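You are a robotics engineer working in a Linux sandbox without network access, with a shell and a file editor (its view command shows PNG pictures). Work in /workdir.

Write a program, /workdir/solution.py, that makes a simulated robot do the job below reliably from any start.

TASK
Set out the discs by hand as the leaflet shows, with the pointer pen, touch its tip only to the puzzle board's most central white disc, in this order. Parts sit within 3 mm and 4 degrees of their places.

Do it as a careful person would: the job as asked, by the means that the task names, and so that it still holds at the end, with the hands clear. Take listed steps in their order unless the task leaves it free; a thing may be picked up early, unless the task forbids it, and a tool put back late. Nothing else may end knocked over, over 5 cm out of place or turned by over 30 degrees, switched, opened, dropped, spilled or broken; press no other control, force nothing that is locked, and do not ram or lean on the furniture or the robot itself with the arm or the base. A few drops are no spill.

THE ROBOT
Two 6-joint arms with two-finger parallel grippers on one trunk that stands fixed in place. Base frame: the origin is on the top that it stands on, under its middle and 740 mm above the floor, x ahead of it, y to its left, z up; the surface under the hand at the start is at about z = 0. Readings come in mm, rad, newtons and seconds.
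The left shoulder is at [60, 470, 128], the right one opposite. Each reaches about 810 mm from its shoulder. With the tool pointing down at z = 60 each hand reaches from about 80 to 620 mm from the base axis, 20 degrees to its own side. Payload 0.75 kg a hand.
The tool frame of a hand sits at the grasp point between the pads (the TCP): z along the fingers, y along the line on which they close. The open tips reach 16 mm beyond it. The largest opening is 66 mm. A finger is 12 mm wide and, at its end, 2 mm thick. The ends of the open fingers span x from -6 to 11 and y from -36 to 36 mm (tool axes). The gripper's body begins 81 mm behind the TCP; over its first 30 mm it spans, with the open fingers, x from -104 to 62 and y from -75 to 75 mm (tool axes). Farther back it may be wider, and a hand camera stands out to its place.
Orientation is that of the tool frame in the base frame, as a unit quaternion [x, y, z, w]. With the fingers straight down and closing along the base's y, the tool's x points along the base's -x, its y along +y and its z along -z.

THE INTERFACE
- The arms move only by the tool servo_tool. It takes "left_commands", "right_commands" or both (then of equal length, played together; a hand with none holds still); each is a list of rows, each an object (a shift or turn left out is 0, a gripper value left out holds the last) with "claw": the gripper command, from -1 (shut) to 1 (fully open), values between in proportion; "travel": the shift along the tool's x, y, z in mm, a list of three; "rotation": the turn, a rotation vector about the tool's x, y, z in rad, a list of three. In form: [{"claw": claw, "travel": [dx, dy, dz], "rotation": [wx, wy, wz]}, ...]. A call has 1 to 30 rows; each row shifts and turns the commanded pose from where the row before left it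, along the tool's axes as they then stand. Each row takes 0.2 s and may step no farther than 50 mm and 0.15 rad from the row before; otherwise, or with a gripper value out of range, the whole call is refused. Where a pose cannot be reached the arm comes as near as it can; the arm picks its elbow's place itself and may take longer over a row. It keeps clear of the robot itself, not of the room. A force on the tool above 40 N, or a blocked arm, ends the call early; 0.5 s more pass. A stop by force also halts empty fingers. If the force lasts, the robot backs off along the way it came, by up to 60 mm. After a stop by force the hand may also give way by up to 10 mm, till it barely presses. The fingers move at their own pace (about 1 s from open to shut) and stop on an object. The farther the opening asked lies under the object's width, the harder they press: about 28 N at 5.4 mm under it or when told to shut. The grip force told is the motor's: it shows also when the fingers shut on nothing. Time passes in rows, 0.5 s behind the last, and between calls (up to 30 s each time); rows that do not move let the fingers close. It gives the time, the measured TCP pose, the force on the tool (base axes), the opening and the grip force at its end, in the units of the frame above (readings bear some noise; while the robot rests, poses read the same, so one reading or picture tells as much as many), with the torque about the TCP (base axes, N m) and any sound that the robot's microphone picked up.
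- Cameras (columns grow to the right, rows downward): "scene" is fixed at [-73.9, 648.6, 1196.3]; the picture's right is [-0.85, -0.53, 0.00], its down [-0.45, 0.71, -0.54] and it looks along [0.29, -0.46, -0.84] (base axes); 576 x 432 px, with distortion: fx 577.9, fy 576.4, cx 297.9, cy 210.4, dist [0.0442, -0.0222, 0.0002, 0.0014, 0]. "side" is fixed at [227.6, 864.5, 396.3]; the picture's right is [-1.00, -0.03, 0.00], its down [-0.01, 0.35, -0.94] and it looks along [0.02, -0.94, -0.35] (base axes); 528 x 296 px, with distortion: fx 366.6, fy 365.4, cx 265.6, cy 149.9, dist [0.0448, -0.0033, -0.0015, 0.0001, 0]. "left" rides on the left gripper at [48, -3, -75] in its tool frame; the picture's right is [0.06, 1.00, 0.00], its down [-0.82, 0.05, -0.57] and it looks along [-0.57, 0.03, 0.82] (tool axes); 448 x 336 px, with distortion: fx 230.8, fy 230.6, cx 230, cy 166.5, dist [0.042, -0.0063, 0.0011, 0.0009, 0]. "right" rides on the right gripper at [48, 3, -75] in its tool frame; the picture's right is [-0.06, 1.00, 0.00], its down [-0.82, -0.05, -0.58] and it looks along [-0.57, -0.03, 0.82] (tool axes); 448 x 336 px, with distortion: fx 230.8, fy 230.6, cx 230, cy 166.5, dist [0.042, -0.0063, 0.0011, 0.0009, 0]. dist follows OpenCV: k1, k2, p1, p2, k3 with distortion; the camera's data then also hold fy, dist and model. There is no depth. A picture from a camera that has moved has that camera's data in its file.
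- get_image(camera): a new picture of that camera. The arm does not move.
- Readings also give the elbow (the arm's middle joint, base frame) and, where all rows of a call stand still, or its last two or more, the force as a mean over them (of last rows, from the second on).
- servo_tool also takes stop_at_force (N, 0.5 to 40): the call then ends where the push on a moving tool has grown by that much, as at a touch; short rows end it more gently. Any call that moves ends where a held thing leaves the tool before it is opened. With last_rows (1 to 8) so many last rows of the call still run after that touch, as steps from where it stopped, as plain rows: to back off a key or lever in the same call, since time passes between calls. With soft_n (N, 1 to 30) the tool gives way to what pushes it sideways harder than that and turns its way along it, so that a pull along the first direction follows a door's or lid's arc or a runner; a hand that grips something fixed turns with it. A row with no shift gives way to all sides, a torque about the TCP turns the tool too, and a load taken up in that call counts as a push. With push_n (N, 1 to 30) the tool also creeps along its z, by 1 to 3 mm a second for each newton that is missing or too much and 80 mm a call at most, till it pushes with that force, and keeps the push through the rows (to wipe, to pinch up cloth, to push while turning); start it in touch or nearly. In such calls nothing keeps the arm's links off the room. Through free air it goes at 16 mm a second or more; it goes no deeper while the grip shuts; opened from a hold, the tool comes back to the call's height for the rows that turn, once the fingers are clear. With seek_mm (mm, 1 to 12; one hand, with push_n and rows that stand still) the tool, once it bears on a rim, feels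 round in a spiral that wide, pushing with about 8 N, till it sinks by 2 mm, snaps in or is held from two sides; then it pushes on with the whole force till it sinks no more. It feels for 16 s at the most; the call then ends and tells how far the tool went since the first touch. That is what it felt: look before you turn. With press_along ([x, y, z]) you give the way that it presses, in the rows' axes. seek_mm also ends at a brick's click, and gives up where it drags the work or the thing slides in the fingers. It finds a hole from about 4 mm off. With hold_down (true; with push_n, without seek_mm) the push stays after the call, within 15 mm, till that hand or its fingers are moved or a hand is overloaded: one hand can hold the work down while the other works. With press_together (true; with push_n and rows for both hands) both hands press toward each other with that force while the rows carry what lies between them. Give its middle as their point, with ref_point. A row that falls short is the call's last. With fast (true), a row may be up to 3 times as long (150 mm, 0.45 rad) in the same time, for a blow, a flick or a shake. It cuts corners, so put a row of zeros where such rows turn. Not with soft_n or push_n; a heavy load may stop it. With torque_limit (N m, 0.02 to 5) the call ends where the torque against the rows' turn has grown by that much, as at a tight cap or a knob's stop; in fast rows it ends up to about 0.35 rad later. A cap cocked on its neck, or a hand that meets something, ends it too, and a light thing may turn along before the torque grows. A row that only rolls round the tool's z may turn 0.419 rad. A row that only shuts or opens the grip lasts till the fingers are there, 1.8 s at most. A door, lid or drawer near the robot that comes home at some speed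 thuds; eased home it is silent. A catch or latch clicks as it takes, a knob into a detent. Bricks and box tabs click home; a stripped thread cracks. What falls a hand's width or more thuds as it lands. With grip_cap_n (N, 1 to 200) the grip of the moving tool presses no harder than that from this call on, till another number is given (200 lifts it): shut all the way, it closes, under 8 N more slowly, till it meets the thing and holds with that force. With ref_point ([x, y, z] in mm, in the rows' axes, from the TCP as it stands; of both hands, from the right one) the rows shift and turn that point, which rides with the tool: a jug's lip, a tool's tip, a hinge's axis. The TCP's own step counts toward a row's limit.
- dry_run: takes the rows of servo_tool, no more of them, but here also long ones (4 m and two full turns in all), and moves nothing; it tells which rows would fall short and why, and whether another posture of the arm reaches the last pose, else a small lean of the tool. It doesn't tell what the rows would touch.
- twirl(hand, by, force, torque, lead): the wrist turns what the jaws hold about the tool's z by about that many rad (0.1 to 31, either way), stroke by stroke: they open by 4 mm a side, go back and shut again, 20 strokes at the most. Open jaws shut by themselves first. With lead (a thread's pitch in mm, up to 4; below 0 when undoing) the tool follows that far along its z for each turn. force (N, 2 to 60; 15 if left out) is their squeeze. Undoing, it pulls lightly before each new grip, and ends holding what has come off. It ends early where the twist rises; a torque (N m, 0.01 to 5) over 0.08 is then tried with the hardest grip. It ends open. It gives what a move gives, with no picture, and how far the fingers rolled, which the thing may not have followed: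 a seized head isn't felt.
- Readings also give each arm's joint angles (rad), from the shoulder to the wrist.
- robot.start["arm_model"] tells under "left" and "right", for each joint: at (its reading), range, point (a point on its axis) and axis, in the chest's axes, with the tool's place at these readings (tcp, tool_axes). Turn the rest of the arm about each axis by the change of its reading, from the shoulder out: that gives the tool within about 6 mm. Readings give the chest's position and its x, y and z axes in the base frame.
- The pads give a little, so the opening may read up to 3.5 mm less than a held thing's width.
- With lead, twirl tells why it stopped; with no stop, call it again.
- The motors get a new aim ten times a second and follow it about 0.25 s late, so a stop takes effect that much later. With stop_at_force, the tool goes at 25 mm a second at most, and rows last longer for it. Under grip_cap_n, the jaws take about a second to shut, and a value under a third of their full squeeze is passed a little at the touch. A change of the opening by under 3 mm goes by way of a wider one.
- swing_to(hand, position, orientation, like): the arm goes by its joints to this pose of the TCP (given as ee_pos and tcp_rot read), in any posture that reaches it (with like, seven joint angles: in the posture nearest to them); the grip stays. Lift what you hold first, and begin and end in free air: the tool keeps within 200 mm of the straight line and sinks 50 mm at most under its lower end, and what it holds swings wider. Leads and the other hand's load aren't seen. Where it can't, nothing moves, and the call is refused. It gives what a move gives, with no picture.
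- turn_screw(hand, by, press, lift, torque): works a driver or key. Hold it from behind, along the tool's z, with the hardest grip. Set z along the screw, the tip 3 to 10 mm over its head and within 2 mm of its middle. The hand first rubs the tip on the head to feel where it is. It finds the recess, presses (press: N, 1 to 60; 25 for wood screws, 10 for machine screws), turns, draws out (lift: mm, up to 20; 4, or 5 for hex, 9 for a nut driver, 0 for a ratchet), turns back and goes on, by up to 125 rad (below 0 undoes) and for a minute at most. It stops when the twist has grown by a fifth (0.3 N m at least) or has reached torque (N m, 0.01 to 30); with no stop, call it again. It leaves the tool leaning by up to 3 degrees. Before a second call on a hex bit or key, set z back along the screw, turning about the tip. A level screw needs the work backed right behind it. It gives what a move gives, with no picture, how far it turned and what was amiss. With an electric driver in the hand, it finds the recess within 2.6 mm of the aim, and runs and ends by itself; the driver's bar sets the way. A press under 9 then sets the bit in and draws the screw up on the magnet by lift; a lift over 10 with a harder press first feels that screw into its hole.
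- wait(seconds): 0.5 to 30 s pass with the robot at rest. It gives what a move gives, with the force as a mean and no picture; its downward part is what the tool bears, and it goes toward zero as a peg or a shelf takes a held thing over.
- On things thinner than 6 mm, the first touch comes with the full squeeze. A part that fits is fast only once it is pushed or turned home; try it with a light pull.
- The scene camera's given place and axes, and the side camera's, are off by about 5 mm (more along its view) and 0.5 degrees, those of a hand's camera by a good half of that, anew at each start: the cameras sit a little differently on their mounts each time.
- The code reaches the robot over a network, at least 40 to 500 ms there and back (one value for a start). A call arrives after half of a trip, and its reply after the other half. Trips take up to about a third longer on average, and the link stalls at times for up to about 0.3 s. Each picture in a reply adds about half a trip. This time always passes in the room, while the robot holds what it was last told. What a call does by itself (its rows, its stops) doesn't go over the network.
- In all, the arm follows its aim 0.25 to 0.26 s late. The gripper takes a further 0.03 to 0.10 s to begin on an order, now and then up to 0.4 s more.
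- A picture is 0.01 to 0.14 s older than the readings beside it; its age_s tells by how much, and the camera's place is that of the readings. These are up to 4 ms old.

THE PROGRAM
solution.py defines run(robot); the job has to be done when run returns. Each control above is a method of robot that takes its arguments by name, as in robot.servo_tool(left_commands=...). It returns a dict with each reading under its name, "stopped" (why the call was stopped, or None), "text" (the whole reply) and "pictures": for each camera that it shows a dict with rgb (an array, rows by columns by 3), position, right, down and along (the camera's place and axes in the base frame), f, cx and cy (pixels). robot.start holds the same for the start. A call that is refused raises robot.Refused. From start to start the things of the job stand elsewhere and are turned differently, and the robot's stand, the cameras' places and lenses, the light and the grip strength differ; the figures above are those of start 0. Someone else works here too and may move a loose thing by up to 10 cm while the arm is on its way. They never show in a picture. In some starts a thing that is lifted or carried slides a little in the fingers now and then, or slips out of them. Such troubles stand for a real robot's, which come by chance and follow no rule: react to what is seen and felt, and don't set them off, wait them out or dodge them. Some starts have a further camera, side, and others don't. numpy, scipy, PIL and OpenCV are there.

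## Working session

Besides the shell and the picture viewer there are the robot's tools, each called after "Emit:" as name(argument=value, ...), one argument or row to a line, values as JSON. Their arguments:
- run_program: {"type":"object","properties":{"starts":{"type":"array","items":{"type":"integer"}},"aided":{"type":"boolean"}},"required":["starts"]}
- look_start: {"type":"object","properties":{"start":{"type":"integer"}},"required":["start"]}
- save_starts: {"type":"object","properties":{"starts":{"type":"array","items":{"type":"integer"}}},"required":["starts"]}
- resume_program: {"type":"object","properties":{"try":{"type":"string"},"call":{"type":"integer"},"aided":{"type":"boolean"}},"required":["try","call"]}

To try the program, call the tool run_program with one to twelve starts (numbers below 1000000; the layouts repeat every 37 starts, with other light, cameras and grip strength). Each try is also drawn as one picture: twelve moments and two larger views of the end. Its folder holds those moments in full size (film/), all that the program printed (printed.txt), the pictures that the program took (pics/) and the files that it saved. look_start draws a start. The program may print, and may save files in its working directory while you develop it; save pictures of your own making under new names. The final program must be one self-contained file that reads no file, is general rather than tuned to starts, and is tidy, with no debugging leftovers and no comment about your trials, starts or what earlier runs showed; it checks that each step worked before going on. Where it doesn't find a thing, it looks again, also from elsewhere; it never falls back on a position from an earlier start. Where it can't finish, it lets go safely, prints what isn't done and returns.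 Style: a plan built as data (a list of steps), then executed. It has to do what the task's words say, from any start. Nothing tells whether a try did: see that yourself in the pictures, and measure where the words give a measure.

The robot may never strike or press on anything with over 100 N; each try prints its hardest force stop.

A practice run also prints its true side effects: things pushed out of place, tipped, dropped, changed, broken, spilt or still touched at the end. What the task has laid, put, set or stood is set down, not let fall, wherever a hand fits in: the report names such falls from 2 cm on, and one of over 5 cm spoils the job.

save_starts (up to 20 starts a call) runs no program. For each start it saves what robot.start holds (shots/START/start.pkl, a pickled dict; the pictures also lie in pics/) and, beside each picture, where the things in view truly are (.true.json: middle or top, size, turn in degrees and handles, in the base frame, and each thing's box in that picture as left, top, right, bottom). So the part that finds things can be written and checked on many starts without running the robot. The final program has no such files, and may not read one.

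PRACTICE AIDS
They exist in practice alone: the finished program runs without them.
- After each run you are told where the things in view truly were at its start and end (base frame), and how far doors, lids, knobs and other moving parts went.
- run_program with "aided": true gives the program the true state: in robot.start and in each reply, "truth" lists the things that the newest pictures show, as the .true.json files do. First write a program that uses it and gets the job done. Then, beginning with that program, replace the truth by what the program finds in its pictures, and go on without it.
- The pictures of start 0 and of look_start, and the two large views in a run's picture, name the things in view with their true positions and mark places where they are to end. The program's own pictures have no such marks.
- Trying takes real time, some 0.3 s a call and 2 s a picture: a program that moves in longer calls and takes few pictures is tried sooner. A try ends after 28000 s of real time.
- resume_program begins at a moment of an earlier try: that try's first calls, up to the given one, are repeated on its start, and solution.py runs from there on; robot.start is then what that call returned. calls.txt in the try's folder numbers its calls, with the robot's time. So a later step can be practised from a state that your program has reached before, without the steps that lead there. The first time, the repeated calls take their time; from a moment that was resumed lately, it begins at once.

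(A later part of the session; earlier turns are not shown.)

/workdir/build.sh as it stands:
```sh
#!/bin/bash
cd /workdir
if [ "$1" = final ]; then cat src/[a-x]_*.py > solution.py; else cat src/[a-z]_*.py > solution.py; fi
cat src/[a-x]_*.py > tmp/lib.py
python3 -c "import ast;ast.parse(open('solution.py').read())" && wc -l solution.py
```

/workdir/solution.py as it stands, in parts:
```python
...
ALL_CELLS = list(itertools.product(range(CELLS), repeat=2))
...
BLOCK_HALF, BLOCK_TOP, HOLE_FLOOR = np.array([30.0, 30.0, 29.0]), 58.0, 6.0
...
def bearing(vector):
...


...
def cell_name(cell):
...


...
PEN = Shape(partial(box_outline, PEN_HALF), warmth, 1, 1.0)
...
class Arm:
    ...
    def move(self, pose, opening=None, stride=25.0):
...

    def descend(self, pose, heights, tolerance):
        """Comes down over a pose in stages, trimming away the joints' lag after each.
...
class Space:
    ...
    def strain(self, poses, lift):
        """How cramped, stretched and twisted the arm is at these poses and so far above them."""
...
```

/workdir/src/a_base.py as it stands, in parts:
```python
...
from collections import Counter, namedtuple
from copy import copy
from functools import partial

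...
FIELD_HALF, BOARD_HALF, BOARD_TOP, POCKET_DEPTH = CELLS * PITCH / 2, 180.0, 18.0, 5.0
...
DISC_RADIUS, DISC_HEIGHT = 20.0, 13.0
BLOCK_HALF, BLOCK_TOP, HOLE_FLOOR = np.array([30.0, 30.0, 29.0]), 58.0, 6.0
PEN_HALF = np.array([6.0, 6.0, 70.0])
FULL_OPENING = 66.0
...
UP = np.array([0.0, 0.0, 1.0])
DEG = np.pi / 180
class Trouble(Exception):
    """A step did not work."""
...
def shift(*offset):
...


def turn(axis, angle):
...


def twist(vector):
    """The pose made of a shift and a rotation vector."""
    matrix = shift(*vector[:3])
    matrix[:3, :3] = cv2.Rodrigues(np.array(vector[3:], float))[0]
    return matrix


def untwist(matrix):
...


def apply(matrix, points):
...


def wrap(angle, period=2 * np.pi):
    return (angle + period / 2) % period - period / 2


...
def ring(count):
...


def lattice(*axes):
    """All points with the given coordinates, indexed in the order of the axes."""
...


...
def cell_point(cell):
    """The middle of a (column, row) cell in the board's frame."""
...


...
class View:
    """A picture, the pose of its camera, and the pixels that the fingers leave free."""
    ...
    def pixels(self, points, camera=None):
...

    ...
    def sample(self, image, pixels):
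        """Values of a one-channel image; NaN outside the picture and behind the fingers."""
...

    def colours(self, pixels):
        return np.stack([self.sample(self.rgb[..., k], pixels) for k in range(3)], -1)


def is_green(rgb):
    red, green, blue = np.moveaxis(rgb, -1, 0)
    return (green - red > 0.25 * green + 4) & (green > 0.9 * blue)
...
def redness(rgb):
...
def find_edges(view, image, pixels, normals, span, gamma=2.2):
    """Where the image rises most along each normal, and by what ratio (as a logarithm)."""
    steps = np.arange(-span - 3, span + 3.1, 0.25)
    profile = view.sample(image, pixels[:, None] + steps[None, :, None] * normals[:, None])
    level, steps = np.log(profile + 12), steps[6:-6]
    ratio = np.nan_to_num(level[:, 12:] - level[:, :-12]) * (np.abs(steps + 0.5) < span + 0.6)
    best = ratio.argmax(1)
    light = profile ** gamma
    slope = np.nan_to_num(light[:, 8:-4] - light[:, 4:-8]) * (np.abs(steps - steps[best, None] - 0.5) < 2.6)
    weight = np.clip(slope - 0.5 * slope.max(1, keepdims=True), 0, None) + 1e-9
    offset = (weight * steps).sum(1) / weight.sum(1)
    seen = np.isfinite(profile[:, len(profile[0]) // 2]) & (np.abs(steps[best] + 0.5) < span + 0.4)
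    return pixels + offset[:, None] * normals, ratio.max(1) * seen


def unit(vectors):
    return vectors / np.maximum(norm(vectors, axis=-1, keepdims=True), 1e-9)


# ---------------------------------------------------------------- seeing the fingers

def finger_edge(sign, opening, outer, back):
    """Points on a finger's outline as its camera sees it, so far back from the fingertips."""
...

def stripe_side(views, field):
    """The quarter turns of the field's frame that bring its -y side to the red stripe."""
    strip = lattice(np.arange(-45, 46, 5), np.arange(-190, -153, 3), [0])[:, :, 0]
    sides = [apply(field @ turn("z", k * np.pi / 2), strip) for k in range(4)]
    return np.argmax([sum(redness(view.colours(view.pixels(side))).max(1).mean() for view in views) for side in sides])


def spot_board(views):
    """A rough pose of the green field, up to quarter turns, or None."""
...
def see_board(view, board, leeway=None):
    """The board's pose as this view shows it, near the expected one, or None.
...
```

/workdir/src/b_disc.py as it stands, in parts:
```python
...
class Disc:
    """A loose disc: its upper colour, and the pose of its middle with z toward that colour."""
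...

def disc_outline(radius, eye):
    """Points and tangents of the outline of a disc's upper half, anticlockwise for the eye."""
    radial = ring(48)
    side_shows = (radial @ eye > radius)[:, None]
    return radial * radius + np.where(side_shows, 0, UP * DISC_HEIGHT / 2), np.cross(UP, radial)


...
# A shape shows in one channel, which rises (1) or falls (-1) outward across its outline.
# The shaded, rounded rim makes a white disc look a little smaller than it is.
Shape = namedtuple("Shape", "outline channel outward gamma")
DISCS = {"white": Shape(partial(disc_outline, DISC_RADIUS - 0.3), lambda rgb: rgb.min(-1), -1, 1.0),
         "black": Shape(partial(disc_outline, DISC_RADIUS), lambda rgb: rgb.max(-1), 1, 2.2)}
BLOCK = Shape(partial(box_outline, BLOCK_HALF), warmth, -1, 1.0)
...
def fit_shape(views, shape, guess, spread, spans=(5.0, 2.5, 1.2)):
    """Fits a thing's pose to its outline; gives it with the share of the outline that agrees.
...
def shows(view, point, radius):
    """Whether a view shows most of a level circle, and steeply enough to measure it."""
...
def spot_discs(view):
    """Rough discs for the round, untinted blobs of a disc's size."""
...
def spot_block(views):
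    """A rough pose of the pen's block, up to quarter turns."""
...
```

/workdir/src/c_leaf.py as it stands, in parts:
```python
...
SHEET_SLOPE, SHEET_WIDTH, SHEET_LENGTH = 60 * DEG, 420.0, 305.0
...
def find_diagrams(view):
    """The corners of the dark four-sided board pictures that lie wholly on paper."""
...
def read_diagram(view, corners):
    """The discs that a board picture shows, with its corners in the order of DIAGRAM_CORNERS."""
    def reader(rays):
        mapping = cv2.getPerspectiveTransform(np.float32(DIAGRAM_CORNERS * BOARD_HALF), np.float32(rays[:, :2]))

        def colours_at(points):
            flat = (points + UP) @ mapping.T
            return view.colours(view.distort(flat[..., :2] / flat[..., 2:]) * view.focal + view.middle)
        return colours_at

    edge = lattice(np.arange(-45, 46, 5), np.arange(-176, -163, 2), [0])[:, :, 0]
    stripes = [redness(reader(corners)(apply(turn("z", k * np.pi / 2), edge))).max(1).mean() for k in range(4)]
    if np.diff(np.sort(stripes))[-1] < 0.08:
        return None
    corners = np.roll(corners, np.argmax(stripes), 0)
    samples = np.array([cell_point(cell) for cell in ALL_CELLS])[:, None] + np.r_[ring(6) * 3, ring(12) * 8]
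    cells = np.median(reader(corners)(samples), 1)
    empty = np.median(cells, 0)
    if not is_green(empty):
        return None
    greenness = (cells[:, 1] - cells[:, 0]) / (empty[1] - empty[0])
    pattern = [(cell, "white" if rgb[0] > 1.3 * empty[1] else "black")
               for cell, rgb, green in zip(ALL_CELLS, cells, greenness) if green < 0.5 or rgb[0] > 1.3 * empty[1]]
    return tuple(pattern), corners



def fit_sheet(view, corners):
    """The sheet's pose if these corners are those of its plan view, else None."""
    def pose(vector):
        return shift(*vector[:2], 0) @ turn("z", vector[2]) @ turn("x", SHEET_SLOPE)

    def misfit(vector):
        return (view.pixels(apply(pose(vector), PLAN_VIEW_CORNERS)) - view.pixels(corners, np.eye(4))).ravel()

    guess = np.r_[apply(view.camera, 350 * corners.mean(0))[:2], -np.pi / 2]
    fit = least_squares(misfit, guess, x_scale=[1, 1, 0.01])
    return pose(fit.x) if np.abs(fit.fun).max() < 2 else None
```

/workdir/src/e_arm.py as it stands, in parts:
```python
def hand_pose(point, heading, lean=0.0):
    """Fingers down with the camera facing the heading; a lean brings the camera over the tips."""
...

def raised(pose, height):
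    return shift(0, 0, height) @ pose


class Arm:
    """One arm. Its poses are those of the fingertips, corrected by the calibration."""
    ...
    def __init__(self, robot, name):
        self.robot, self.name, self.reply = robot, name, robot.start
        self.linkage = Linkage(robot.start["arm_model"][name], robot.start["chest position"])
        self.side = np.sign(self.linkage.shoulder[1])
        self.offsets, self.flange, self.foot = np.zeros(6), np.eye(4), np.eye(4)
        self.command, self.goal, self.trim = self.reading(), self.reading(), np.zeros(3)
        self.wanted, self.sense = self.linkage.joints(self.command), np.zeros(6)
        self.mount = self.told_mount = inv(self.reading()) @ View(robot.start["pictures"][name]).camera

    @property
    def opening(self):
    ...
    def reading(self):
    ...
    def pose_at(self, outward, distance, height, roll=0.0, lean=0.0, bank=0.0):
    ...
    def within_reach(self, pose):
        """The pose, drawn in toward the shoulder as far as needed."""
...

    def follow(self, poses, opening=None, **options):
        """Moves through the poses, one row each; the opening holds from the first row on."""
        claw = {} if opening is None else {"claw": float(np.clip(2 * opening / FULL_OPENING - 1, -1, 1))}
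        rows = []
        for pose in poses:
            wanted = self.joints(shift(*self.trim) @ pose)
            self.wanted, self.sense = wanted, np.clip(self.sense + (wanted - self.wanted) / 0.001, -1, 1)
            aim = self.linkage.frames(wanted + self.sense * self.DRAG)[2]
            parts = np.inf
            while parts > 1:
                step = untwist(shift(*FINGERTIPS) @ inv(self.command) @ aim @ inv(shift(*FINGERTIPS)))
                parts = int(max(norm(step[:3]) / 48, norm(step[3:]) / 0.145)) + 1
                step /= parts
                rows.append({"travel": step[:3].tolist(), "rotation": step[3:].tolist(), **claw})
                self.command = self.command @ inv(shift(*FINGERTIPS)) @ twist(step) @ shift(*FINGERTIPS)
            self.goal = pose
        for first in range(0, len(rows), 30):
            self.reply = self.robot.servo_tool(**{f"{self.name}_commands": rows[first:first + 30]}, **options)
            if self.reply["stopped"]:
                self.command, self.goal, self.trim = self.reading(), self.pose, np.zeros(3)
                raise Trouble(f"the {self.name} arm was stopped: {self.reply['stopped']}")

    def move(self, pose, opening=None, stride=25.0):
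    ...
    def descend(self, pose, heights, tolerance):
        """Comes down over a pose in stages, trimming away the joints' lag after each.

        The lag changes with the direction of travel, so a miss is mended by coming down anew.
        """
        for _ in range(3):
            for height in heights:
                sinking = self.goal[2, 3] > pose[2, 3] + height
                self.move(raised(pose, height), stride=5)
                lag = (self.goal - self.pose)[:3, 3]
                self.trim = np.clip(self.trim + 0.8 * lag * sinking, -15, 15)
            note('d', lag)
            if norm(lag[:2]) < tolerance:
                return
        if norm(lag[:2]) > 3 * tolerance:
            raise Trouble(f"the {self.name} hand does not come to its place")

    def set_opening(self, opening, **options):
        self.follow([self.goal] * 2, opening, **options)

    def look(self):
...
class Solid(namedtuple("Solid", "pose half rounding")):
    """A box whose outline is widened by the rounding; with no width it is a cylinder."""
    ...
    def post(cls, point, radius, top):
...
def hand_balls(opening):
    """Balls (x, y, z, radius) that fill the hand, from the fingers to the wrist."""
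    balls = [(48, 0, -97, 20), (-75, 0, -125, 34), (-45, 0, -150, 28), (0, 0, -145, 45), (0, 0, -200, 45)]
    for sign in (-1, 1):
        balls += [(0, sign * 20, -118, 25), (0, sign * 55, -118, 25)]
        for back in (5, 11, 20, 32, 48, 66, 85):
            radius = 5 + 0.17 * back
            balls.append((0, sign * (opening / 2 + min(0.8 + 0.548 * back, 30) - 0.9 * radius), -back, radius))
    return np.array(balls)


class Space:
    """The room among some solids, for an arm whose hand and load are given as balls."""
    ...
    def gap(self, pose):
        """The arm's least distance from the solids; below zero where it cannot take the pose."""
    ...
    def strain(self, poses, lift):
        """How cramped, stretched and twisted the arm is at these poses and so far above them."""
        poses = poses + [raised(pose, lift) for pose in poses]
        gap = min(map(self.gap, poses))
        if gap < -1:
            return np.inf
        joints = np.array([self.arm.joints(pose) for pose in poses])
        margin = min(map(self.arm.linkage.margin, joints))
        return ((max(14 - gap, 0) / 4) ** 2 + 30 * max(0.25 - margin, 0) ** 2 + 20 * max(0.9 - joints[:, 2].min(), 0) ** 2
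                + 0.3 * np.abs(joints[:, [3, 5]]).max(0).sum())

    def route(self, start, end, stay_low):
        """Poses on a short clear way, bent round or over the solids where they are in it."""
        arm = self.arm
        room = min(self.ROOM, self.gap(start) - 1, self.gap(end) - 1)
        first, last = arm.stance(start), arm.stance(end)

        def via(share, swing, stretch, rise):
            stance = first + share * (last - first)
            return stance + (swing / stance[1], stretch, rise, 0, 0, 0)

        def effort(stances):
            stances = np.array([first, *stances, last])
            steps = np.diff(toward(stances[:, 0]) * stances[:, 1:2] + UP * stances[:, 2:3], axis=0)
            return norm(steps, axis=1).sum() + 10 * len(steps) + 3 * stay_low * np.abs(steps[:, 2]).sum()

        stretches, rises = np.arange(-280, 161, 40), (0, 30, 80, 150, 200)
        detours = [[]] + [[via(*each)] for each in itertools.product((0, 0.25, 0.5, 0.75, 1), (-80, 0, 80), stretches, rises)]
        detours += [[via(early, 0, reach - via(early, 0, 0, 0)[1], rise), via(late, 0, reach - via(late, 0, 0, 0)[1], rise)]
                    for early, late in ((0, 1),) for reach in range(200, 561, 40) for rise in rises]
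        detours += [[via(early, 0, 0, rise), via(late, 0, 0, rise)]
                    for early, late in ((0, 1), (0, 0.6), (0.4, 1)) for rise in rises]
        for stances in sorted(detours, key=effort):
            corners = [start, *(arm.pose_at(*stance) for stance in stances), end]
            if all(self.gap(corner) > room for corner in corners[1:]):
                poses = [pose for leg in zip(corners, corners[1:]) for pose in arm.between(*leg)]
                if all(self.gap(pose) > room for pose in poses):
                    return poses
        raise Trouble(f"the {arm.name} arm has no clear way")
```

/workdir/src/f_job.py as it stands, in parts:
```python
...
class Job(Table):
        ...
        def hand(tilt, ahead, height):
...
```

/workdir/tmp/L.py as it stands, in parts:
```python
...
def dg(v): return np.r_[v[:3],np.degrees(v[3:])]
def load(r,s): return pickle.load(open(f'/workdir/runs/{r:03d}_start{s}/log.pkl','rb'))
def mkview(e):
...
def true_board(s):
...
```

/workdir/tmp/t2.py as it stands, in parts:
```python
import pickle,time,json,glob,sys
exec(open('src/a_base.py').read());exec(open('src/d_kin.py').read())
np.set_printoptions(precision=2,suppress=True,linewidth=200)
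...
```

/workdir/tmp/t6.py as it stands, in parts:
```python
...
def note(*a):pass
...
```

```bash
cd /workdir && cp -r src tmp/src_old && python3 - <<'E'
import re
def sub(path, old, new):
    s=open(path).read()
    assert s.count(old)==1,(path,old,s.count(old))
    open(path,'w').write(s.replace(old,new))

# ---- base
sub('src/a_base.py','''def stripe_side(views, field):
    """The quarter turns of the field's frame that bring its -y side to the red stripe."""
    strip = lattice(np.arange(-45, 46, 5), np.arange(-190, -153, 3), [0])[:, :, 0]
    sides = [apply(field @ turn("z", k * np.pi / 2), strip) for k in range(4)]
    return np.argmax([sum(redness(view.colours(view.pixels(side))).max(1).mean() for view in views) for side in sides])
''','''def stripe_side(samplers):
    """The quarter turns of a board's frame that bring its -y side to the red stripe, or None.

    Each sampler gives the colours that one picture shows at points in that frame.
    """
    edge = lattice(np.arange(-45, 46, 5), np.arange(-176, -163, 2), [0])[:, :, 0]
    scores = [max(redness(colours_at(apply(quarter, edge))).max(1).mean() for colours_at in samplers)
              for quarter in QUARTERS]
    return np.argmax(scores) if np.diff(np.sort(scores))[-1] > 0.08 else None
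''')
sub('src/a_base.py','''def twist(vector):''','''QUARTERS = [turn("z", count * np.pi / 2) for count in range(4)]


def turned_like(pose, other):
    """A square thing's pose, turned by the quarter turns that bring it nearest to another."""
    return max((pose @ quarter for quarter in QUARTERS), key=lambda each: each[:3, 0] @ other[:3, 0])


def twist(vector):''')
sub('src/a_base.py','''def wrap(angle, period=2 * np.pi):
    return (angle + period / 2) % period - period / 2
''','''def unit(vectors):
    return vectors / np.maximum(norm(vectors, axis=-1, keepdims=True), 1e-9)


def raised(pose, height):
    return shift(0, 0, height) @ pose
''')
sub('src/a_base.py','''    return pixels + offset[:, None] * normals, ratio.max(1) * seen


def unit(vectors):
    return vectors / np.maximum(norm(vectors, axis=-1, keepdims=True), 1e-9)
''','''    return pixels + offset[:, None] * normals, ratio.max(1) * seen
''')
sub('src/a_base.py','''        return np.stack([self.sample(self.rgb[..., k], pixels) for k in range(3)], -1)
''','''        return np.stack([self.sample(self.rgb[..., k], pixels) for k in range(3)], -1)

    def colours_at(self, frame, points):
        return self.colours(self.pixels(apply(frame, points)))
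''')
# ---- leaflet
s=open('src/c_leaf.py').read()
a=s.index('    edge = lattice(');b=s.index('    samples = ')
s=s[:a]+'''    side = stripe_side([sampler(corners)])
    if side is None:
        return None
    corners = np.roll(corners, side, 0)
'''+s[b:]
s=s.replace('reader(','sampler(').replace('corners\n\n\n\ndef fit_sheet','corners\n\n\ndef fit_sheet')
open('src/c_leaf.py','w').write('\n'+s)
s=open('src/d_kin.py').read();open('src/d_kin.py','w').write('\n'+s)
# ---- discs
sub('src/b_disc.py','''def disc_outline(radius, eye):
    """Points and tangents of the outline of a disc's upper half, anticlockwise for the eye."""
    radial = ring(48)
    side_shows = (radial @ eye > radius)[:, None]
    return radial * radius + np.where(side_shows, 0, UP * DISC_HEIGHT / 2), np.cross(UP, radial)
''','''def disc_outline(eye):
    """Points and tangents of the outline of a disc's upper half, anticlockwise for the eye.

    The rounded rim makes it a little smaller and lower than the disc.
    """
    radial = ring(48)
    side_shows = (radial @ eye > DISC_RADIUS)[:, None]
    return radial * (DISC_RADIUS - 0.27) + UP * np.where(side_shows, 0.4, DISC_HEIGHT / 2 - 0.5), np.cross(UP, radial)
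''')
sub('src/b_disc.py','''# The shaded, rounded rim makes a white disc look a little smaller than it is.
''','')
sub('src/b_disc.py','partial(disc_outline, DISC_RADIUS - 0.3)','disc_outline')
sub('src/b_disc.py','partial(disc_outline, DISC_RADIUS)','disc_outline')
# ---- arm
sub('src/e_arm.py','''def raised(pose, height):
    return shift(0, 0, height) @ pose
''','''class Load:
    """What a hand holds: its width, balls that fill it, where it came from and its pose in the hand."""

    def __init__(self, thing, width, balls, origin, hand):
        self.thing, self.width, self.balls, self.origin = thing, width, balls, origin
        self.held = inv(hand) @ origin
        self.held[1, 3] = 0

    def hand_for(self, pose):
        return pose @ inv(self.held)
''')
sub('src/e_arm.py','''View(robot.start["pictures"][name]).camera
''','''View(robot.start["pictures"][name]).camera
        self.load, self.snags = None, []
''')
sub('src/e_arm.py','''            if self.reply["stopped"]:
                self.command, self.goal, self.trim = self.reading(), self.pose, np.zeros(3)
                raise Trouble(f"the {self.name} arm was stopped: {self.reply['stopped']}")
''','''            if self.reply["stopped"] or "out of reach" in self.reply["text"]:
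                self.command, self.goal, self.trim = self.reading(), self.pose, np.zeros(3)
                raise self.snag(f"was stopped ({self.reply['stopped'] or 'out of reach'})")

    def snag(self, what):
        """Notes a pose to be shunned from now on."""
        self.snags.append(self.goal)
        return Trouble(f"the {self.name} hand {what}")

    def reset_command(self):
        """Aims the arm at the pose where it stands, since a stop leaves its command unknown."""
        command, goal = self.reading(), self.pose
        position, orientation, joints = (self.reply[f"{self.name}_{each}"]
                                         for each in ("ee_pos", "tcp_rot", "joint angles"))
        with suppress(self.robot.Refused):
            self.reply = self.robot.swing_to(hand=self.name, position=position, orientation=orientation, like=joints)
            self.command, self.goal, self.trim = command, goal, np.zeros(3)
''')
sub('src/e_arm.py','''                self.trim = np.clip(self.trim + 0.8 * lag * sinking, -15, 15)
''','''                if lag[2] < -5 and height < heights[1]:
                    raise self.snag("has met something")
                self.trim = np.clip(self.trim + 0.8 * lag * sinking, -15, 15)
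''')
sub('src/e_arm.py','''            raise Trouble(f"the {self.name} hand does not come to its place")

    def set_opening(self, opening, **options):
        self.follow([self.goal] * 2, opening, **options)
''','''            raise self.snag("does not come to its place")

    def set_opening(self, opening):
        self.follow([self.goal] * 2, opening)

    def holds(self):
        return self.load is not None and -4.5 < self.opening - self.load.width < 2.5

    def check_hold(self):
        if not self.holds():
            raise Trouble(f"the {self.name} hand has no hold")
''')
sub('src/e_arm.py','def follow(self, poses, opening=None, **options):','def follow(self, poses, opening=None):')
sub('src/e_arm.py','rows[first:first + 30]}, **options)','rows[first:first + 30]})')
sub('src/e_arm.py','''        return ((max(14 - gap, 0) / 4) ** 2 + 30 * max(0.25 - margin, 0) ** 2 + 20 * max(0.9 - joints[:, 2].min(), 0) ** 2
                + 0.3 * np.abs(joints[:, [3, 5]]).max(0).sum())
''','''        apart = [norm(untwist(inv(snag) @ poses[0]) / np.repeat([60, 0.3], 3)) for snag in self.arm.snags]
        return ((max(14 - gap, 0) / 4) ** 2 + 30 * max(0.25 - margin, 0) ** 2
                + 20 * max(0.9 - joints[:, 2].min(), 0) ** 2 + 0.3 * np.abs(joints[:, [3, 5]]).max(0).sum()
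                + 3 * np.exp(-np.square(apart)).sum())
''')
sub('src/e_arm.py','''How cramped, stretched and twisted the arm is at these poses and so far above them.''','''How cramped, stretched, twisted and near a snag the arm is at these poses and so far above them.''')
s=open('src/e_arm.py').read()
a=s.index('        def via(');b=s.index('        def effort(')
s=s[:a]+'''        def via(share, rise, stretch=0.0, swing=0.0):
            stance = first + share * (last - first)
            return stance + (swing / stance[1], stretch, rise, 0, 0, 0)

'''+s[b:]
a=s.index('        stretches, rises =');b=s.index('        for stances in sorted')
s=s[:a]+'''        detours = [[]]
        for rise in (0, 30, 80, 150, 200):
            detours += [[via(share, rise, stretch, swing)] for share in np.linspace(0, 1, 5)
                        for stretch in range(-280, 161, 40) for swing in (-80, 0, 80)]
            detours += [[via(0, rise, reach - first[1]), via(1, rise, reach - last[1])] for reach in range(200, 561, 40)]
            detours += [[via(early, rise), via(late, rise)] for early, late in ((0, 1), (0, 0.6), (0.4, 1))]
'''+s[b:]
s=s.replace('(-75, 0, -125, 34)','(-85, 0, -125, 36)').replace('(0, sign * 55, -118, 25)','(0, sign * 58, -118, 27)')
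open('src/e_arm.py','w').write(s)
sub('src/a_base.py','from copy import copy\n','from contextlib import suppress\nfrom copy import copy\n')
E
cat > src/f_table.py <<'E'


# ---------------------------------------------------------------- what lies where

class Table:
    """What is known of the table, and the looks and journeys of the arms over it."""

    # Views about the board's middle: beyond it, beside it, height, roll and lean (in degrees).
    BOARD_VIEWS = ((-250, 0, 230, 0, 10), (-90, 0, 200, 50, 0), (-70, -50, 100, 85, 8), (-90, 0, 80, 0, -8),
                   (-60, 50, 100, -85, 0), (30, 0, 95, -160, 22), (-40, 0, 130, -60, 15), (-170, -40, 210, 30, -5))
    # Views over an arm's half of the table: degrees toward the middle, distance, height and lean.
    SURVEY_VIEWS = ((75, 310, 225, 18), (50, 340, 225, 18), (27, 370, 225, 18), (4, 340, 225, 18),
                    (10, 200, 225, 24), (55, 190, 225, 24), (100, 200, 225, 24))
    SEARCH_VIEWS = (tuple((inward, 470, 190, 8) for inward in range(-10, 71, 16))
                    + tuple((inward, 320, 190, 18) for inward in range(-30, 111, 20))
                    + tuple((inward, 190, 190, 24) for inward in range(-40, 141, 36)))

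    def __init__(self, robot):
        self.robot = robot
        self.arms = [Arm(robot, "left"), Arm(robot, "right")]
        self.board = self.sheet = self.block = None
        self.views = []
        self.pattern, self.filled, self.discs = {}, set(), []
        self.attempt = 0

    def cell_pose(self, cell):
        """The pose of a disc that sits in this cell's pocket."""
        return self.board @ shift(*cell_point(cell) + UP * (DISC_HEIGHT / 2 - POCKET_DEPTH))

    def over_board(self, point, border=0.0):
        return np.abs(apply(inv(self.board), point)[:2]).max() < BOARD_HALF + border

    def nearest_arm(self, point):
        return min(self.arms, key=lambda arm: arm.distance(point))

    def space(self, arm, opening, without=()):
        stand = np.mean([each.shoulder - each.linkage.shoulder for each in self.arms], 0)
        solids = {"table": Solid(np.eye(4), (2000, 2000, 0), 0), "mast foot": Solid.post(stand, 50, 70),
                  "mast": Solid(shift(*stand + 50 * UP) @ turn("y", -20 * DEG), (0, 0, 600), 30)}
        for each, (radius, top) in itertools.product(self.arms, ((95, 20), (80, 80), (68, 160))):
            solids[each, top] = Solid.post(each.shoulder, radius, top)
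        if self.board is not None:
            solids["board"] = Solid(raised(self.board, -BOARD_TOP), (BOARD_HALF, BOARD_HALF, BOARD_TOP), 0)
        if self.sheet is not None:
            half = np.array([SHEET_WIDTH / 2, SHEET_LENGTH / 2, 50])
            solids["leaflet"] = Solid(self.sheet @ shift(0, half[1], -half[2]), half + 10, 0)
        if self.block is not None:
            solids["block"] = Solid(self.block, BLOCK_HALF + 3, 0)
            if not (arm.load and arm.load.thing == "pen"):
                solids["pen"] = Solid.post(self.block[:3, 3], 20, HOLE_FLOOR + 2 * PEN_HALF[2] + 8)
        solids.update({disc: Solid(disc.pose, (0, 0, DISC_HEIGHT / 2), DISC_RADIUS) for disc in self.discs})
        solids.update({cell: Solid(self.cell_pose(cell), (0, 0, DISC_HEIGHT / 2), DISC_RADIUS) for cell in self.filled})
        balls = hand_balls(opening)
        if arm.load:
            balls = np.r_[balls, np.c_[apply(arm.load.held, arm.load.balls[:, :3]), arm.load.balls[:, 3]]]
        return Space(arm, balls, [solid for name, solid in solids.items() if name not in without])

    def travel(self, arm, pose, opening=FULL_OPENING):
        """Takes a hand to a pose by a clear way; with a load it stays shut and low."""
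        arm.trim = np.zeros(3)
        if arm.load:
            arm.follow(self.space(arm, arm.opening).route(arm.goal, pose, stay_low=True))
            arm.check_hold()
        else:
            arm.follow(self.space(arm, opening).route(arm.goal, pose, stay_low=False), opening)

    def make_way(self, arm=None):
        """Parks every arm but this one."""
        for other in self.arms:
            rest = other.pose_at(-other.side * 5 * DEG, 210, 240, 0, 20 * DEG)
            if other is not arm and norm((other.goal - rest)[:3, 3]) > 30:
                self.travel(other, rest)

    def look_from(self, arm, pose):
        self.make_way(arm)
        self.travel(arm, arm.within_reach(pose))
        return arm.look()

    def looks(self, arm, poses):
        """Views from those of the poses that the arm can take."""
        space = self.space(arm, FULL_OPENING)
        return (self.look_from(arm, pose) for pose in poses if space.gap(arm.within_reach(pose)) > Space.ROOM)

    def overview(self, arm, inward, distance, height, lean):
        return arm.pose_at(-arm.side * (inward + 3 * self.attempt) * DEG, distance, height, 0, lean * DEG)

    def around(self, arm, point, short, height, lean, sides):
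        """Poses side by side that look toward a point from so far short of it."""
        outward, distance = arm.stance(shift(*point))[:2]
        distance = max(distance - short, 180)
        return [arm.pose_at(outward + side / distance, distance, height, 0, lean * DEG) for side in sides]

    def find_board(self):
        """Finds the board roughly, with the fixed cameras if they show it, else with the hands'."""
        self.make_way()
        names = [name for name in ("scene", "side") if name in self.robot.start["pictures"]]
        fixed = (View(self.robot.get_image(camera=name)["pictures"][name]) for name in names)
        by_hand = (self.look_from(arm, self.overview(arm, 55, 330, 260, 5)) for arm in self.arms)
        views = []
        for view in itertools.chain(fixed, by_hand):
            views.append(view)
            self.board = spot_board(views + [View(self.robot.start["pictures"]["scene"])])
            if self.board is not None:
                return
        raise Trouble("the board is not to be seen")

    def calibrate(self, arm):
        if self.attempt:
            self.find_board()
        outward, distance = arm.stance(self.board)[:2]
        views = [self.look_from(arm, arm.pose_at(outward + arm.side * beside / distance,
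                                                 distance + beyond - 10 * self.attempt, height + 12 * self.attempt,
                                                 arm.side * roll * DEG, lean * DEG))
                 for beyond, beside, height, roll, lean in self.BOARD_VIEWS]
        arm.calibrate(views, self.board)
        self.views += views

    def survey(self, arm):
        views = list(self.looks(arm, [self.overview(arm, *each) for each in self.SURVEY_VIEWS]))
        self.note_discs(views)
        self.note_block(views)
        self.views += views

    def views_over_board(self, headings):
        """The views taken so far, then new ones from over the board's middle."""
        yield from self.views
        for arm in self.arms:
            point = self.board[:3, 3] + (-30, 0, 180 - 15 * self.attempt)
            yield from self.looks(arm, [hand_pose(point, heading * DEG, -8 * DEG) for heading in headings])

    def find_stripe(self):
        samplers = []
        for view in self.views_over_board((0, 90, -90, 180)):
            samplers.append(partial(view.colours_at, self.board))
            side = stripe_side(samplers) if len(samplers) >= len(self.views) else None
            if side is not None:
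                self.board = self.board @ QUARTERS[side]
                return
        raise Trouble("the board's red stripe is not to be seen")

    def read_leaflet(self):
        """Takes the pattern from the plan view, once a second picture agrees with it."""
        votes = Counter()
        for view in self.views_over_board((0, 25, -25)):
            for pattern, corners in filter(None, (read_diagram(view, each) for each in find_diagrams(view))):
                votes[pattern] += 1
                sheet = fit_sheet(view, corners)
                if sheet is not None and votes[pattern] > 1:
                    self.pattern, self.sheet = dict(pattern), sheet
                    return
        raise Trouble("the leaflet's plan view is not to be read")

    def find_board_again(self, arm):
        """Finds the board anew from higher up, where it is not as it was."""
        views = list(self.looks(arm, self.around(arm, self.board[:3, 3], 130, 180, 10, (-120, -40, 40, 120))))
        rough = spot_board(views) if views else None
        guess = self.board if rough is None else turned_like(rough, self.board)
        sightings = [seen for seen in (see_board(view, guess, leeway=0) for view in views) if seen is not None]
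        for one, other in itertools.combinations(sightings, 2):
            if norm((one - other)[:3, 3]) < 4:
                self.board = one
                return
        raise Trouble("the board is no longer to be seen")

    def look_over_board(self, arm, pose):
        """Looks from a pose that keeps its place over the board, and renews the board's pose."""
        relative = inv(self.board) @ pose
        self.travel(arm, pose)
        view = arm.look()
        seen = see_board(view, self.board)
        if seen is None:
            self.find_board_again(arm)
            self.travel(arm, self.board @ relative)
            view = arm.look()
            seen = see_board(view, self.board)
        note('board', None if seen is None else dg(untwist(inv(self.board) @ seen)))
        self.board = self.board if seen is None else seen
        return view

    def anchored(self, view):
        """The view, with its camera placed by the board's grid where that shows."""
        seen = see_board(view, self.board)
        if seen is not None:
            view.camera = self.board @ inv(seen) @ view.camera
        return view

    def note_discs(self, views):
        """Brings the list of loose discs in line with what these views show."""
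        seated = [self.cell_pose(cell)[:3, 3] for cell in self.filled]
        found, unseen = [], []
        for disc in self.discs + [spot for view in views for spot in spot_discs(view)]:
            showing = [view for view in views if shows(view, disc.at, DISC_RADIUS + 2)]
            if not showing and disc in self.discs:
                unseen.append(disc)
            elif showing and all(norm(disc.at - point) > 25 for point in seated + [each.at for each in found]):
                pose, quality = self.fit_disc(showing, disc)
                if quality > 0.7:
                    found.append(Disc(disc.colour, pose))
        self.discs = found + [disc for disc in unseen if all(norm(disc.at - each.at) > 35 for each in found)]

    def fit_disc(self, views, disc):
        if not self.over_board(disc.at, DISC_RADIUS):
            return fit_shape(views, DISCS[disc.colour], shift(*disc.at[:2], DISC_HEIGHT / 2), (8, 8, 0.5, 0, 0, 0))
        guess = shift(*disc.at[:2], BOARD_TOP + (DISC_HEIGHT - POCKET_DEPTH) / 2)
        return fit_shape(views, DISCS[disc.colour], guess, (8, 8, 3, 0.2, 0.2, 0), (8, 4, 2, 1.2))

    def note_block(self, views):
        guess = spot_block(views)
        showing = [view for view in views if shows(view, guess[:3, 3], BLOCK_HALF[0])]
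        if showing:
            pose, quality = fit_shape(showing, BLOCK, guess, (10, 10, 0.5, 0, 0, 0.4), (10, 5, 2.5))
            if quality > 0.5:
                self.block = pose

    def search(self, near, done):
        """Looks over the table, beginning near a point, until what is missing has been found."""
        for arm in sorted(self.arms, key=lambda each: each.distance(near)):
            poses = sorted((self.overview(arm, *each) for each in self.SEARCH_VIEWS),
                           key=lambda pose: norm(pose[:3, 3] - near))
            for view in self.looks(arm, self.around(arm, near, 0, 225, 18, [0]) + poses):
                self.note_discs([view])
                if self.block is None:
                    self.note_block([view])
                if done():
                    return
E
git init -q . 2>/dev/null; echo ok
```

```text
ok
```

```bash
cd /workdir && rm -rf .git src/f_job.py && cat > src/g_job.py <<'E'


# ---------------------------------------------------------------- the job

class Job(Table):
    """The handwork. Each step can be begun anew after recover()."""

    PICK_OPENING, RELEASE_OPENING, PEN_OPENING, SQUEEZE = 58.0, 48.0, 40.0, 12.0
    HOVER, STAGES = 36.0, (27, 19, 13, 8)
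    ENTRY_TILT, RELEASE_TILT = 13 * DEG, 4 * DEG
    PEN_GRIP = hand_pose((0, 0, PEN_HALF[2] - 14), 0, -10 * DEG) @ shift(0, 0, 16)
    HOLE_DEPTH = BLOCK_TOP - HOLE_FLOOR

    def __init__(self, robot):
        super().__init__(robot)
        self.pen_arm, self.last_seen = None, np.zeros(3)

    def grasp(self, arm, thing, width, balls, origin):
        arm.set_opening(width - self.SQUEEZE)
        arm.load = Load(thing, width, balls, origin, arm.pose)
        note('grip', arm.opening)
        arm.check_hold()

    def measure_load(self, arm, view, shape, spread):
        """Renews the load's pose in the hand from a view, since it may have slid."""
        arm.check_hold()
        pose, quality = fit_shape([view], shape, view.hand @ arm.load.held, spread)
        note('held', dg(untwist(inv(view.hand @ arm.load.held) @ pose)), quality)
        if quality < 0.4:
            note('LOW')
            return
        arm.load.held = inv(view.hand) @ pose

    # ---- discs

    def grip_pose(self, disc, heading, lean):
        """Holds a disc by the ends of the pads, so that its lower part is free to enter a pocket."""
        height = max(disc.at[2] + 1.0, (BOARD_TOP + 5.5) * self.over_board(disc.at)) + 4 * abs(np.sin(lean))
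        return hand_pose((*disc.at[:2], height), heading, lean) @ shift(0, 0, 4)

    def entry_pose(self, cell, heading, tilt, ahead=0.0, height=0.0):
        """A disc's pose, dipped by the tilt along the heading, with its underside over a pocket."""
        mouth = apply(self.board, cell_point(cell))
        return (shift(*mouth) @ turn("z", heading) @ shift(ahead * np.sign(tilt), 0, height) @ turn("y", tilt)
                @ shift(0, 0, DISC_HEIGHT / 2))

    def plan_transfer(self, arm, disc, cell):
        """The easiest way for this arm to take a disc to a cell."""
        support = "board" if self.over_board(disc.at) else "table"
        at_disc = self.space(arm, self.PICK_OPENING, (disc, support, "table"))
        at_cell = self.space(arm, self.RELEASE_OPENING, (disc, "board", "table"))
        rolls = np.arange(-165, 166, 15) * DEG
        to_disc, to_cell = arm.stance(disc.pose)[0], arm.stance(self.cell_pose(cell))[0]
        plans = []
        for lean in np.array([-20, -10, 0, 10, 20, 28, 35]) * DEG:
            held = hand_pose((0, 0, 1), 0, lean) @ shift(0, 0, 4)
            picks = [(at_disc.strain([self.grip_pose(disc, to_disc + roll, lean)], self.HOVER), to_disc + roll)
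                     for roll in rolls]
            places = [(at_cell.strain([self.entry_pose(cell, to_cell + roll, sign * tilt) @ held
                                       for tilt in (self.ENTRY_TILT, self.RELEASE_TILT)], self.HOVER),
                       to_cell + roll, sign)
                      for roll in rolls for sign in (1, -1) if lean + sign * self.ENTRY_TILT > -25 * DEG]
            pick, place = min(picks), min(places)
            plans.append((pick[0] + place[0] + 12 * lean ** 2, lean, pick[1], *place[1:]))
        return Transfer(*min(plans), arm, cell)

    def loose(self, colour):
        return [disc for disc in self.discs if disc.colour == colour]

    def choose_disc(self, cell):
        """The disc for this cell under the sharing-out that asks least reach of the arms."""
        colour = self.pattern[cell]
        cells = [each for each in self.pattern if self.pattern[each] == colour and each not in self.filled]
        if len(self.loose(colour)) < len(cells):
            self.search(self.last_seen, lambda: len(self.loose(colour)) >= len(cells))
        discs = self.loose(colour)
        if not discs:
            raise Trouble(f"no loose {colour} disc is to be seen")
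        cells = sorted(cells, key=lambda each: each != cell)[:len(discs)]

        def effort(disc, target):
            way = norm(disc.at - target)
            return self.nearest_arm(disc.at).distance(target) ** 2 + 10 * way if way > 30 else -1e7

        efforts = [[effort(disc, self.cell_pose(each)[:3, 3]) for disc in discs] for each in cells]
        return discs[linear_sum_assignment(efforts)[1][0]]

    def choose_transfer(self, disc, cell):
        """Straight to the cell if an arm can do that, else to the nearest spare pocket on the way."""
        spare = sorted((each for each in ALL_CELLS if each not in self.pattern),
                       key=lambda each: norm(cell_point(each) - cell_point(cell))
                       + 0.8 * norm(self.cell_pose(each)[:3, 3] - disc.at))
        for target in [cell] + spare[:8]:
            best = min((self.plan_transfer(arm, disc, target) for arm in self.arms), key=lambda each: each.strain)
            if best.strain < np.inf:
                return best
        raise Trouble("no arm can take the disc there")

    def pick(self, disc, plan):
        arm = plan.arm
        self.make_way(arm)
        self.travel(arm, raised(self.grip_pose(disc, plan.pick_heading, plan.lean), self.HOVER), self.PICK_OPENING)
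        pose, quality = self.fit_disc([arm.look()], disc)
        note('see', pose[:3, 3] - disc.at, quality)
        self.discs.remove(disc)
        self.last_seen = disc.at
        if quality < 0.6:
            raise Trouble("the disc is no longer where it lay")
        grip = self.grip_pose(Disc(disc.colour, pose), plan.pick_heading, plan.lean)
        arm.descend(grip, (26, 16), 3.0)
        arm.descend(grip, (8, 4, 0.7), 2.0)
        level = shift(*pose[:3, 3]) @ turn("z", plan.pick_heading)
        self.grasp(arm, disc.colour, 2 * DISC_RADIUS, np.c_[ring(8) * 14, [7] * 8], level)
        arm.move(raised(grip, self.HOVER))
        arm.check_hold()

    def place(self, plan):
        """Dips the disc's edge into the pocket, slides it to the wall, levels it and lets go."""
        arm, load = plan.arm, plan.arm.load

        def hand(tilt, ahead, height):
            return load.hand_for(self.entry_pose(plan.cell, plan.place_heading, plan.dip * tilt, ahead, height))

        self.last_seen = (self.last_seen + self.cell_pose(plan.cell)[:3, 3]) / 2
        view = self.look_over_board(arm, hand(self.ENTRY_TILT, -5, self.HOVER))
        self.last_seen = self.cell_pose(plan.cell)[:3, 3]
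        self.measure_load(arm, view, DISCS[load.thing], (6, 0.5, 3, 0.02, 0.2, 0))
        arm.descend(hand(self.ENTRY_TILT, -5, 0), self.STAGES, 1.0)
        arm.check_hold()
        arm.follow([hand(self.ENTRY_TILT, -5, height) for height in np.linspace(5, -3, 4)])
        arm.follow([hand(self.ENTRY_TILT, ahead, -3) for ahead in np.linspace(-3.5, 2, 4)])
        arm.follow([hand(tilt, 1.5, -5) for tilt in np.linspace(self.ENTRY_TILT, self.RELEASE_TILT, 5)])
        note('level', (inv(self.entry_pose(plan.cell, plan.place_heading, 0)) @ arm.pose @ load.held)[:3, 3])
        arm.load = None
        arm.follow([hand(self.RELEASE_TILT, 0, -3)] * 2, self.RELEASE_OPENING)
        arm.move(raised(arm.goal, self.HOVER + 6))
        self.discs.append(Disc(load.thing, self.cell_pose(plan.cell)))

    def note_seated(self, cell, tolerance):
        """Counts a cell as filled if a disc of its colour sits in its pocket."""
        for disc in self.loose(self.pattern[cell]):
            offset = untwist(inv(self.cell_pose(cell)) @ turned_like(disc.pose, self.board))
            if norm(offset[:2]) < 30: note('seat', dg(offset)[:5])
            if max(norm(offset[:2]) / 2.8, offset[2] / 1.5, norm(offset[3:5]) / (6 * DEG)) < tolerance:
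                self.discs.remove(disc)
                self.filled.add(cell)

    def set_disc(self, cell):
        disc = self.choose_disc(cell)
        plan = self.choose_transfer(disc, cell)
        arm = plan.arm
        note('\n' + cell_name(plan.cell), arm.name, plan.strain, np.degrees([plan.lean, plan.pick_heading - arm.stance(disc.pose)[0], plan.place_heading - arm.stance(self.cell_pose(cell))[0]]), plan.dip, round(arm.distance(self.cell_pose(cell)[:3, 3])))
        self.pick(disc, plan)
        self.place(plan)
        space, hover = self.space(arm, FULL_OPENING), arm.goal
        poses = [pose if space.gap(pose) > Space.ROOM else hover for pose in (hover @ shift(0, side, 0) for side in (-50, 50))]
        self.note_discs([self.anchored(self.look_from(arm, pose)) for pose in poses])
        self.note_seated(cell, 1.0)
        if cell not in self.filled:
            raise Trouble("the disc does not sit in its pocket yet")

    # ---- the pen

    def measure_block(self, views):
        pose, quality = fit_shape(views, BLOCK, self.block, (5, 5, 0.5, 0, 0, 0.1), (8, 4, 2))
        note('block', dg(untwist(inv(self.block) @ pose)), quality)
        self.last_seen, self.block = self.block[:3, 3], pose if quality > 0.5 else None
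        if self.block is None:
            raise Trouble("the pen's block is no longer where it stood")

    def pen_home(self):
        """The pose of the pen when it stands upright in its block, up to quarter turns."""
        if self.block is None:
            self.search(self.last_seen, lambda: self.block is not None)
        if self.block is None:
            raise Trouble("the pen's block is not to be seen")
        return shift(*self.block[:2, 3], HOLE_FLOOR + PEN_HALF[2]) @ turn("z", bearing(self.block[:3, 0]))

    def take_pen(self):
        home = self.pen_home()
        arm = self.pen_arm = self.nearest_arm(home[:3, 3])
        space = self.space(arm, self.PEN_OPENING, ["pen"])
        home = min((home @ quarter for quarter in QUARTERS), key=lambda each: space.strain([each @ self.PEN_GRIP], 75))
        hover = raised(home @ self.PEN_GRIP, 55)
        views = [self.look_from(arm, hover @ shift(0, side, 0)) for side in (60, 0)]
        note('\npen')
        self.measure_block(views)
        home = turned_like(self.pen_home(), home)
        pen, quality = fit_shape(views, PEN, home, (3, 3, 0.5, 0.04, 0.04, 0.03), (6, 3, 1.5))
        note('pen', dg(untwist(inv(home) @ pen)), quality)
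        upright = shift(*(pen - home)[:3] @ self.PEN_GRIP[:, 3]) @ home
        grip = upright @ self.PEN_GRIP
        arm.set_opening(self.PEN_OPENING)
        arm.descend(grip, (46, 38), 4.0)
        arm.descend(grip, (16, 8, 3, 0), 1.5)
        balls = np.c_[np.linspace(-64, 40, 9)[:, None] * UP, [9] * 9]
        self.grasp(arm, "pen", 2 * PEN_HALF[0], balls, upright)
        arm.move(raised(grip, self.HOLE_DEPTH + 22), stride=10)
        self.measure_load(arm, arm.look(), PEN, (3, 0.5, 3, 0.02, 0.1, 0.02))

    def point_at(self, cell):
        """Lowers the pen's tip onto the middle of a disc until the hand stays behind its command."""
        arm = self.pen_arm
        outward = arm.stance(self.cell_pose(cell))[0]

        def hand(slant, roll):
            tip = shift(*self.cell_pose(cell)[:3, 3] + UP * DISC_HEIGHT / 2) @ turn("z", outward) @ turn("y", -slant)
            return arm.load.hand_for(tip @ turn("z", roll) @ shift(0, 0, PEN_HALF[2]))

        space = self.space(arm, arm.opening, [cell, "board"])
        angles = min(itertools.product(np.arange(0, 41, 5) * DEG, np.arange(-90, 91, 30) * DEG),
                     key=lambda each: space.strain([hand(*each)], self.HOVER) + 10 * each[0] ** 2)
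        note('\npoint', np.degrees(angles))
        view = self.look_over_board(arm, raised(hand(*angles), self.HOVER))
        peek(self)
        touch = hand(*angles)
        arm.descend(touch, self.STAGES, 2.0)
        for depth in range(-4, 9, 2):
            arm.move(raised(touch, -depth))
            note(depth, arm.pose[2, 3] - touch[2, 3], np.array(arm.reply[f"{arm.name}_ft_force"]))
        peek(self)
        arm.move(raised(touch, self.HOVER))

    def return_pen(self):
        arm, load = self.pen_arm, self.pen_arm.load

        def hand(height):
            return raised(load.hand_for(turned_like(self.pen_home(), load.origin)), height)

        note('\nback')
        view = self.look_from(arm, hand(self.HOLE_DEPTH + 28))
        self.measure_block([view])
        self.measure_load(arm, view, PEN, (3, 0.5, 3, 0.02, 0.1, 0.02))
        arm.descend(hand(self.HOLE_DEPTH), (21, 15, 10, 6), 1.0)
        peek(self)
        arm.descend(hand(0), (50, 46, 40, 25, 10, 0), 3.0)
        arm.load = None
        arm.set_opening(self.PEN_OPENING)
        arm.move(raised(arm.goal, 55), stride=10)
        arm.look()


Transfer = namedtuple("Transfer", "strain lean pick_heading place_heading dip arm cell")


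def peek(job):
    job.pen_arm.look()
    if 'side' in job.robot.start['pictures']: job.robot.get_image(camera='side')


def run(robot):
    job = Job(robot)
    job.find_board()
    for arm in job.arms:
        job.calibrate(arm)
        job.survey(arm)
    job.find_stripe()
    job.read_leaflet()
    note(len(job.discs), job.block is not None)
    job.set_disc((2, 2))
    job.take_pen()
    job.point_at((2, 2))
    left, right = job.arms
    p = job.board[:3, 3] + (0, -60, 0)
    job.travel(right, right.load.hand_for(shift(p[0], p[1], 160) @ turn('z', right.stance(shift(*p))[0])))
    for d, lean in ((130, -55),):
        o, r = left.stance(shift(*p))[:2]
        job.travel(left, left.pose_at(o, r - d, 60, 0, lean * DEG)); left.look()
    job.return_pen()
    job.make_way()
E
./build.sh; grep -n "wrap(" solution.py; python3 -m pyflakes solution.py 2>&1 | head; python3 - <<'E'
exec(open('/workdir/tmp/L.py').read())
# stripe scores from calibrated views
for r,s in [(7,1),(7,12),(7,15),(7,21),(7,25),(7,33),(7,35),(7,8),(8,1),(8,25),(8,33),(8,35),(10,0),(10,1)]:
    D=load(r,s)
    V=[mkview(e) for e in D['log'] if e['kind']=='look' and ('calib' in e['by'] or 'survey' in e['by'])]
    b=turned_like(D['board'],true_board(s))
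    edge = lattice(np.arange(-45, 46, 5), np.arange(-176, -163, 2), [0])[:, :, 0]
    S=np.array([[redness(v.colours_at(b@q,edge)).max(1).mean() for v in V] for q in QUARTERS])
    print(s,len(V),(S.max(1)*100).round())
E
```

```text
1456 solution.py
python3.13: No module named pyflakes
1 8 [0. 4. 0. 2.]
12 8 [39.  1.  7.  0.]
15 8 [23.  2.  4.  2.]
21 8 [0. 0. 2. 0.]
25 8 [0. 8. 1. 7.]
33 8 [17.  4.  0.  0.]
35 8 [34.  2.  5.  7.]
8 8 [21.  0.  0.  1.]
1 26 [41.  6.  3.  4.]
25 26 [45. 10.  7.  8.]
33 26 [42.  8.  7.  6.]
35 26 [42.  7.  5.  6.]
0 30 [41.  7.  4.  6.]
1 30 [41.  6.  4.  4.]
```

```bash
cd /workdir && cat > tmp/sub.py <<'E'
def sub(path, old, new):
    s=open('/workdir/src/'+path).read()
    assert s.count(old)==1,(path,old[:60],s.count(old))
    open('/workdir/src/'+path,'w').write(s.replace(old,new))
def between(path, start, end, new):
    s=open('/workdir/src/'+path).read()
    a=s.index(start); b=s.index(end,a) if end else len(s)
    open('/workdir/src/'+path,'w').write(s[:a]+new+s[b:])
E
python3 - <<'E'
exec(open('/workdir/tmp/sub.py').read())
sub('a_base.py','def stripe_side(samplers):','def stripe_side(samplers, lead):')
sub('a_base.py','[-1] > 0.08 else None','[-1] > lead else None')
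sub('a_base.py','''    Each sampler gives the colours that one picture shows at points in that frame.
''','''    Each sampler gives the colours that one picture shows at points in that frame. The stripe's side
    has to be redder than every other by the lead.
''')
sub('c_leaf.py','stripe_side([sampler(corners)])','stripe_side([sampler(corners)], 0.08)')
sub('f_table.py','stripe_side(samplers) if','stripe_side(samplers, 0.14) if')
E
./build.sh; wc -l src/*; python3 - <<'E'
import pickle
print([s for s in range(40) if 'side' in pickle.load(open(f'/workdir/shots/{s}/start.pkl','rb'))['pictures']])
E
```

```text
1457 solution.py
  380 src/a_base.py
  131 src/b_disc.py
   70 src/c_leaf.py
   36 src/d_kin.py
  289 src/e_arm.py
  225 src/f_table.py
  270 src/g_job.py
   56 src/z_debug.py
 1457 total
[0, 1, 2, 3, 4, 5, 6, 7, 8, 9, 10, 11, 12, 13, 14, 15, 16, 17, 18, 19, 20, 21, 22, 23, 24, 25, 26, 27, 28, 29, 30, 31, 32, 33, 34, 35, 36, 37, 38, 39]
```

Emit:
run_program(
  starts=[0],
  aided=true,
)

```text
start 0: the program ran to its end; ended at 242 s after 169 calls; force stops 0; side effects: none; picture: runs/012_start0/film.png
truly, at the start (base frame, mm): puzzle board middle [345.0, 80.0, 9.0], turned -90.0 degrees; puzzle disc middle [258.0, -141.0, 7.0], turned -87.0 degrees; puzzle disc middle [206.0, 313.0, 7.0], turned -112.0 degrees; puzzle disc middle [302.0, 349.0, 7.0], turned -98.0 degrees; puzzle disc middle [212.0, -381.0, 7.0], turned -52.0 degrees; puzzle disc middle [437.0, 331.0, 7.0], turned 118.0 degrees; puzzle disc middle [346.0, -178.0, 7.0], turned -39.0 degrees; puzzle disc middle [46.0, 270.0, 7.0], turned 135.0 degrees; pointer pen middle [336.0, -285.0, 76.0], turned -93.0 degrees; pen block middle [338.0, -280.0, 29.0], turned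 -93.0 degrees; leaflet middle [664.0, 116.0, 133.0], turned -92.0 degrees
truly, at the end (base frame, mm): puzzle board middle [345.0, 80.0, 9.0], turned -90.0 degrees; puzzle disc middle [372.0, 106.0, 19.0], turned -64.0 degrees; puzzle disc middle [206.0, 313.0, 7.0], turned -112.0 degrees; puzzle disc middle [302.0, 349.0, 7.0], turned -98.0 degrees; puzzle disc middle [212.0, -381.0, 7.0], turned -52.0 degrees; puzzle disc middle [437.0, 331.0, 7.0], turned 118.0 degrees; puzzle disc middle [346.0, -178.0, 7.0], turned -39.0 degrees; puzzle disc middle [46.0, 270.0, 7.0], turned 135.0 degrees; pointer pen middle [349.0, 20.0, 157.0], turned -29.0 degrees; leaflet middle [664.0, 116.0, 133.0], turned -92.0 degrees; pen block middle [337.0, -281.0, 29.0], turned -92.0 degrees
47, in run
    _run(spy)
  File "solution.py", line 1399, in run
    job.travel(left, left.pose_at(o, r - d, 60, 0, lean * DEG)); left.look()
  File "solution.py", line 971, in travel
    arm.follow(self.space(arm, opening).route(arm.goal, pose, stay_low=False), opening)
  File "solution.py", line 906, in route
    raise Trouble(f"the {arm.name} arm has no clear way")
<run_path>.Trouble: the left arm has no clear way
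calls 169 cpu 11
```

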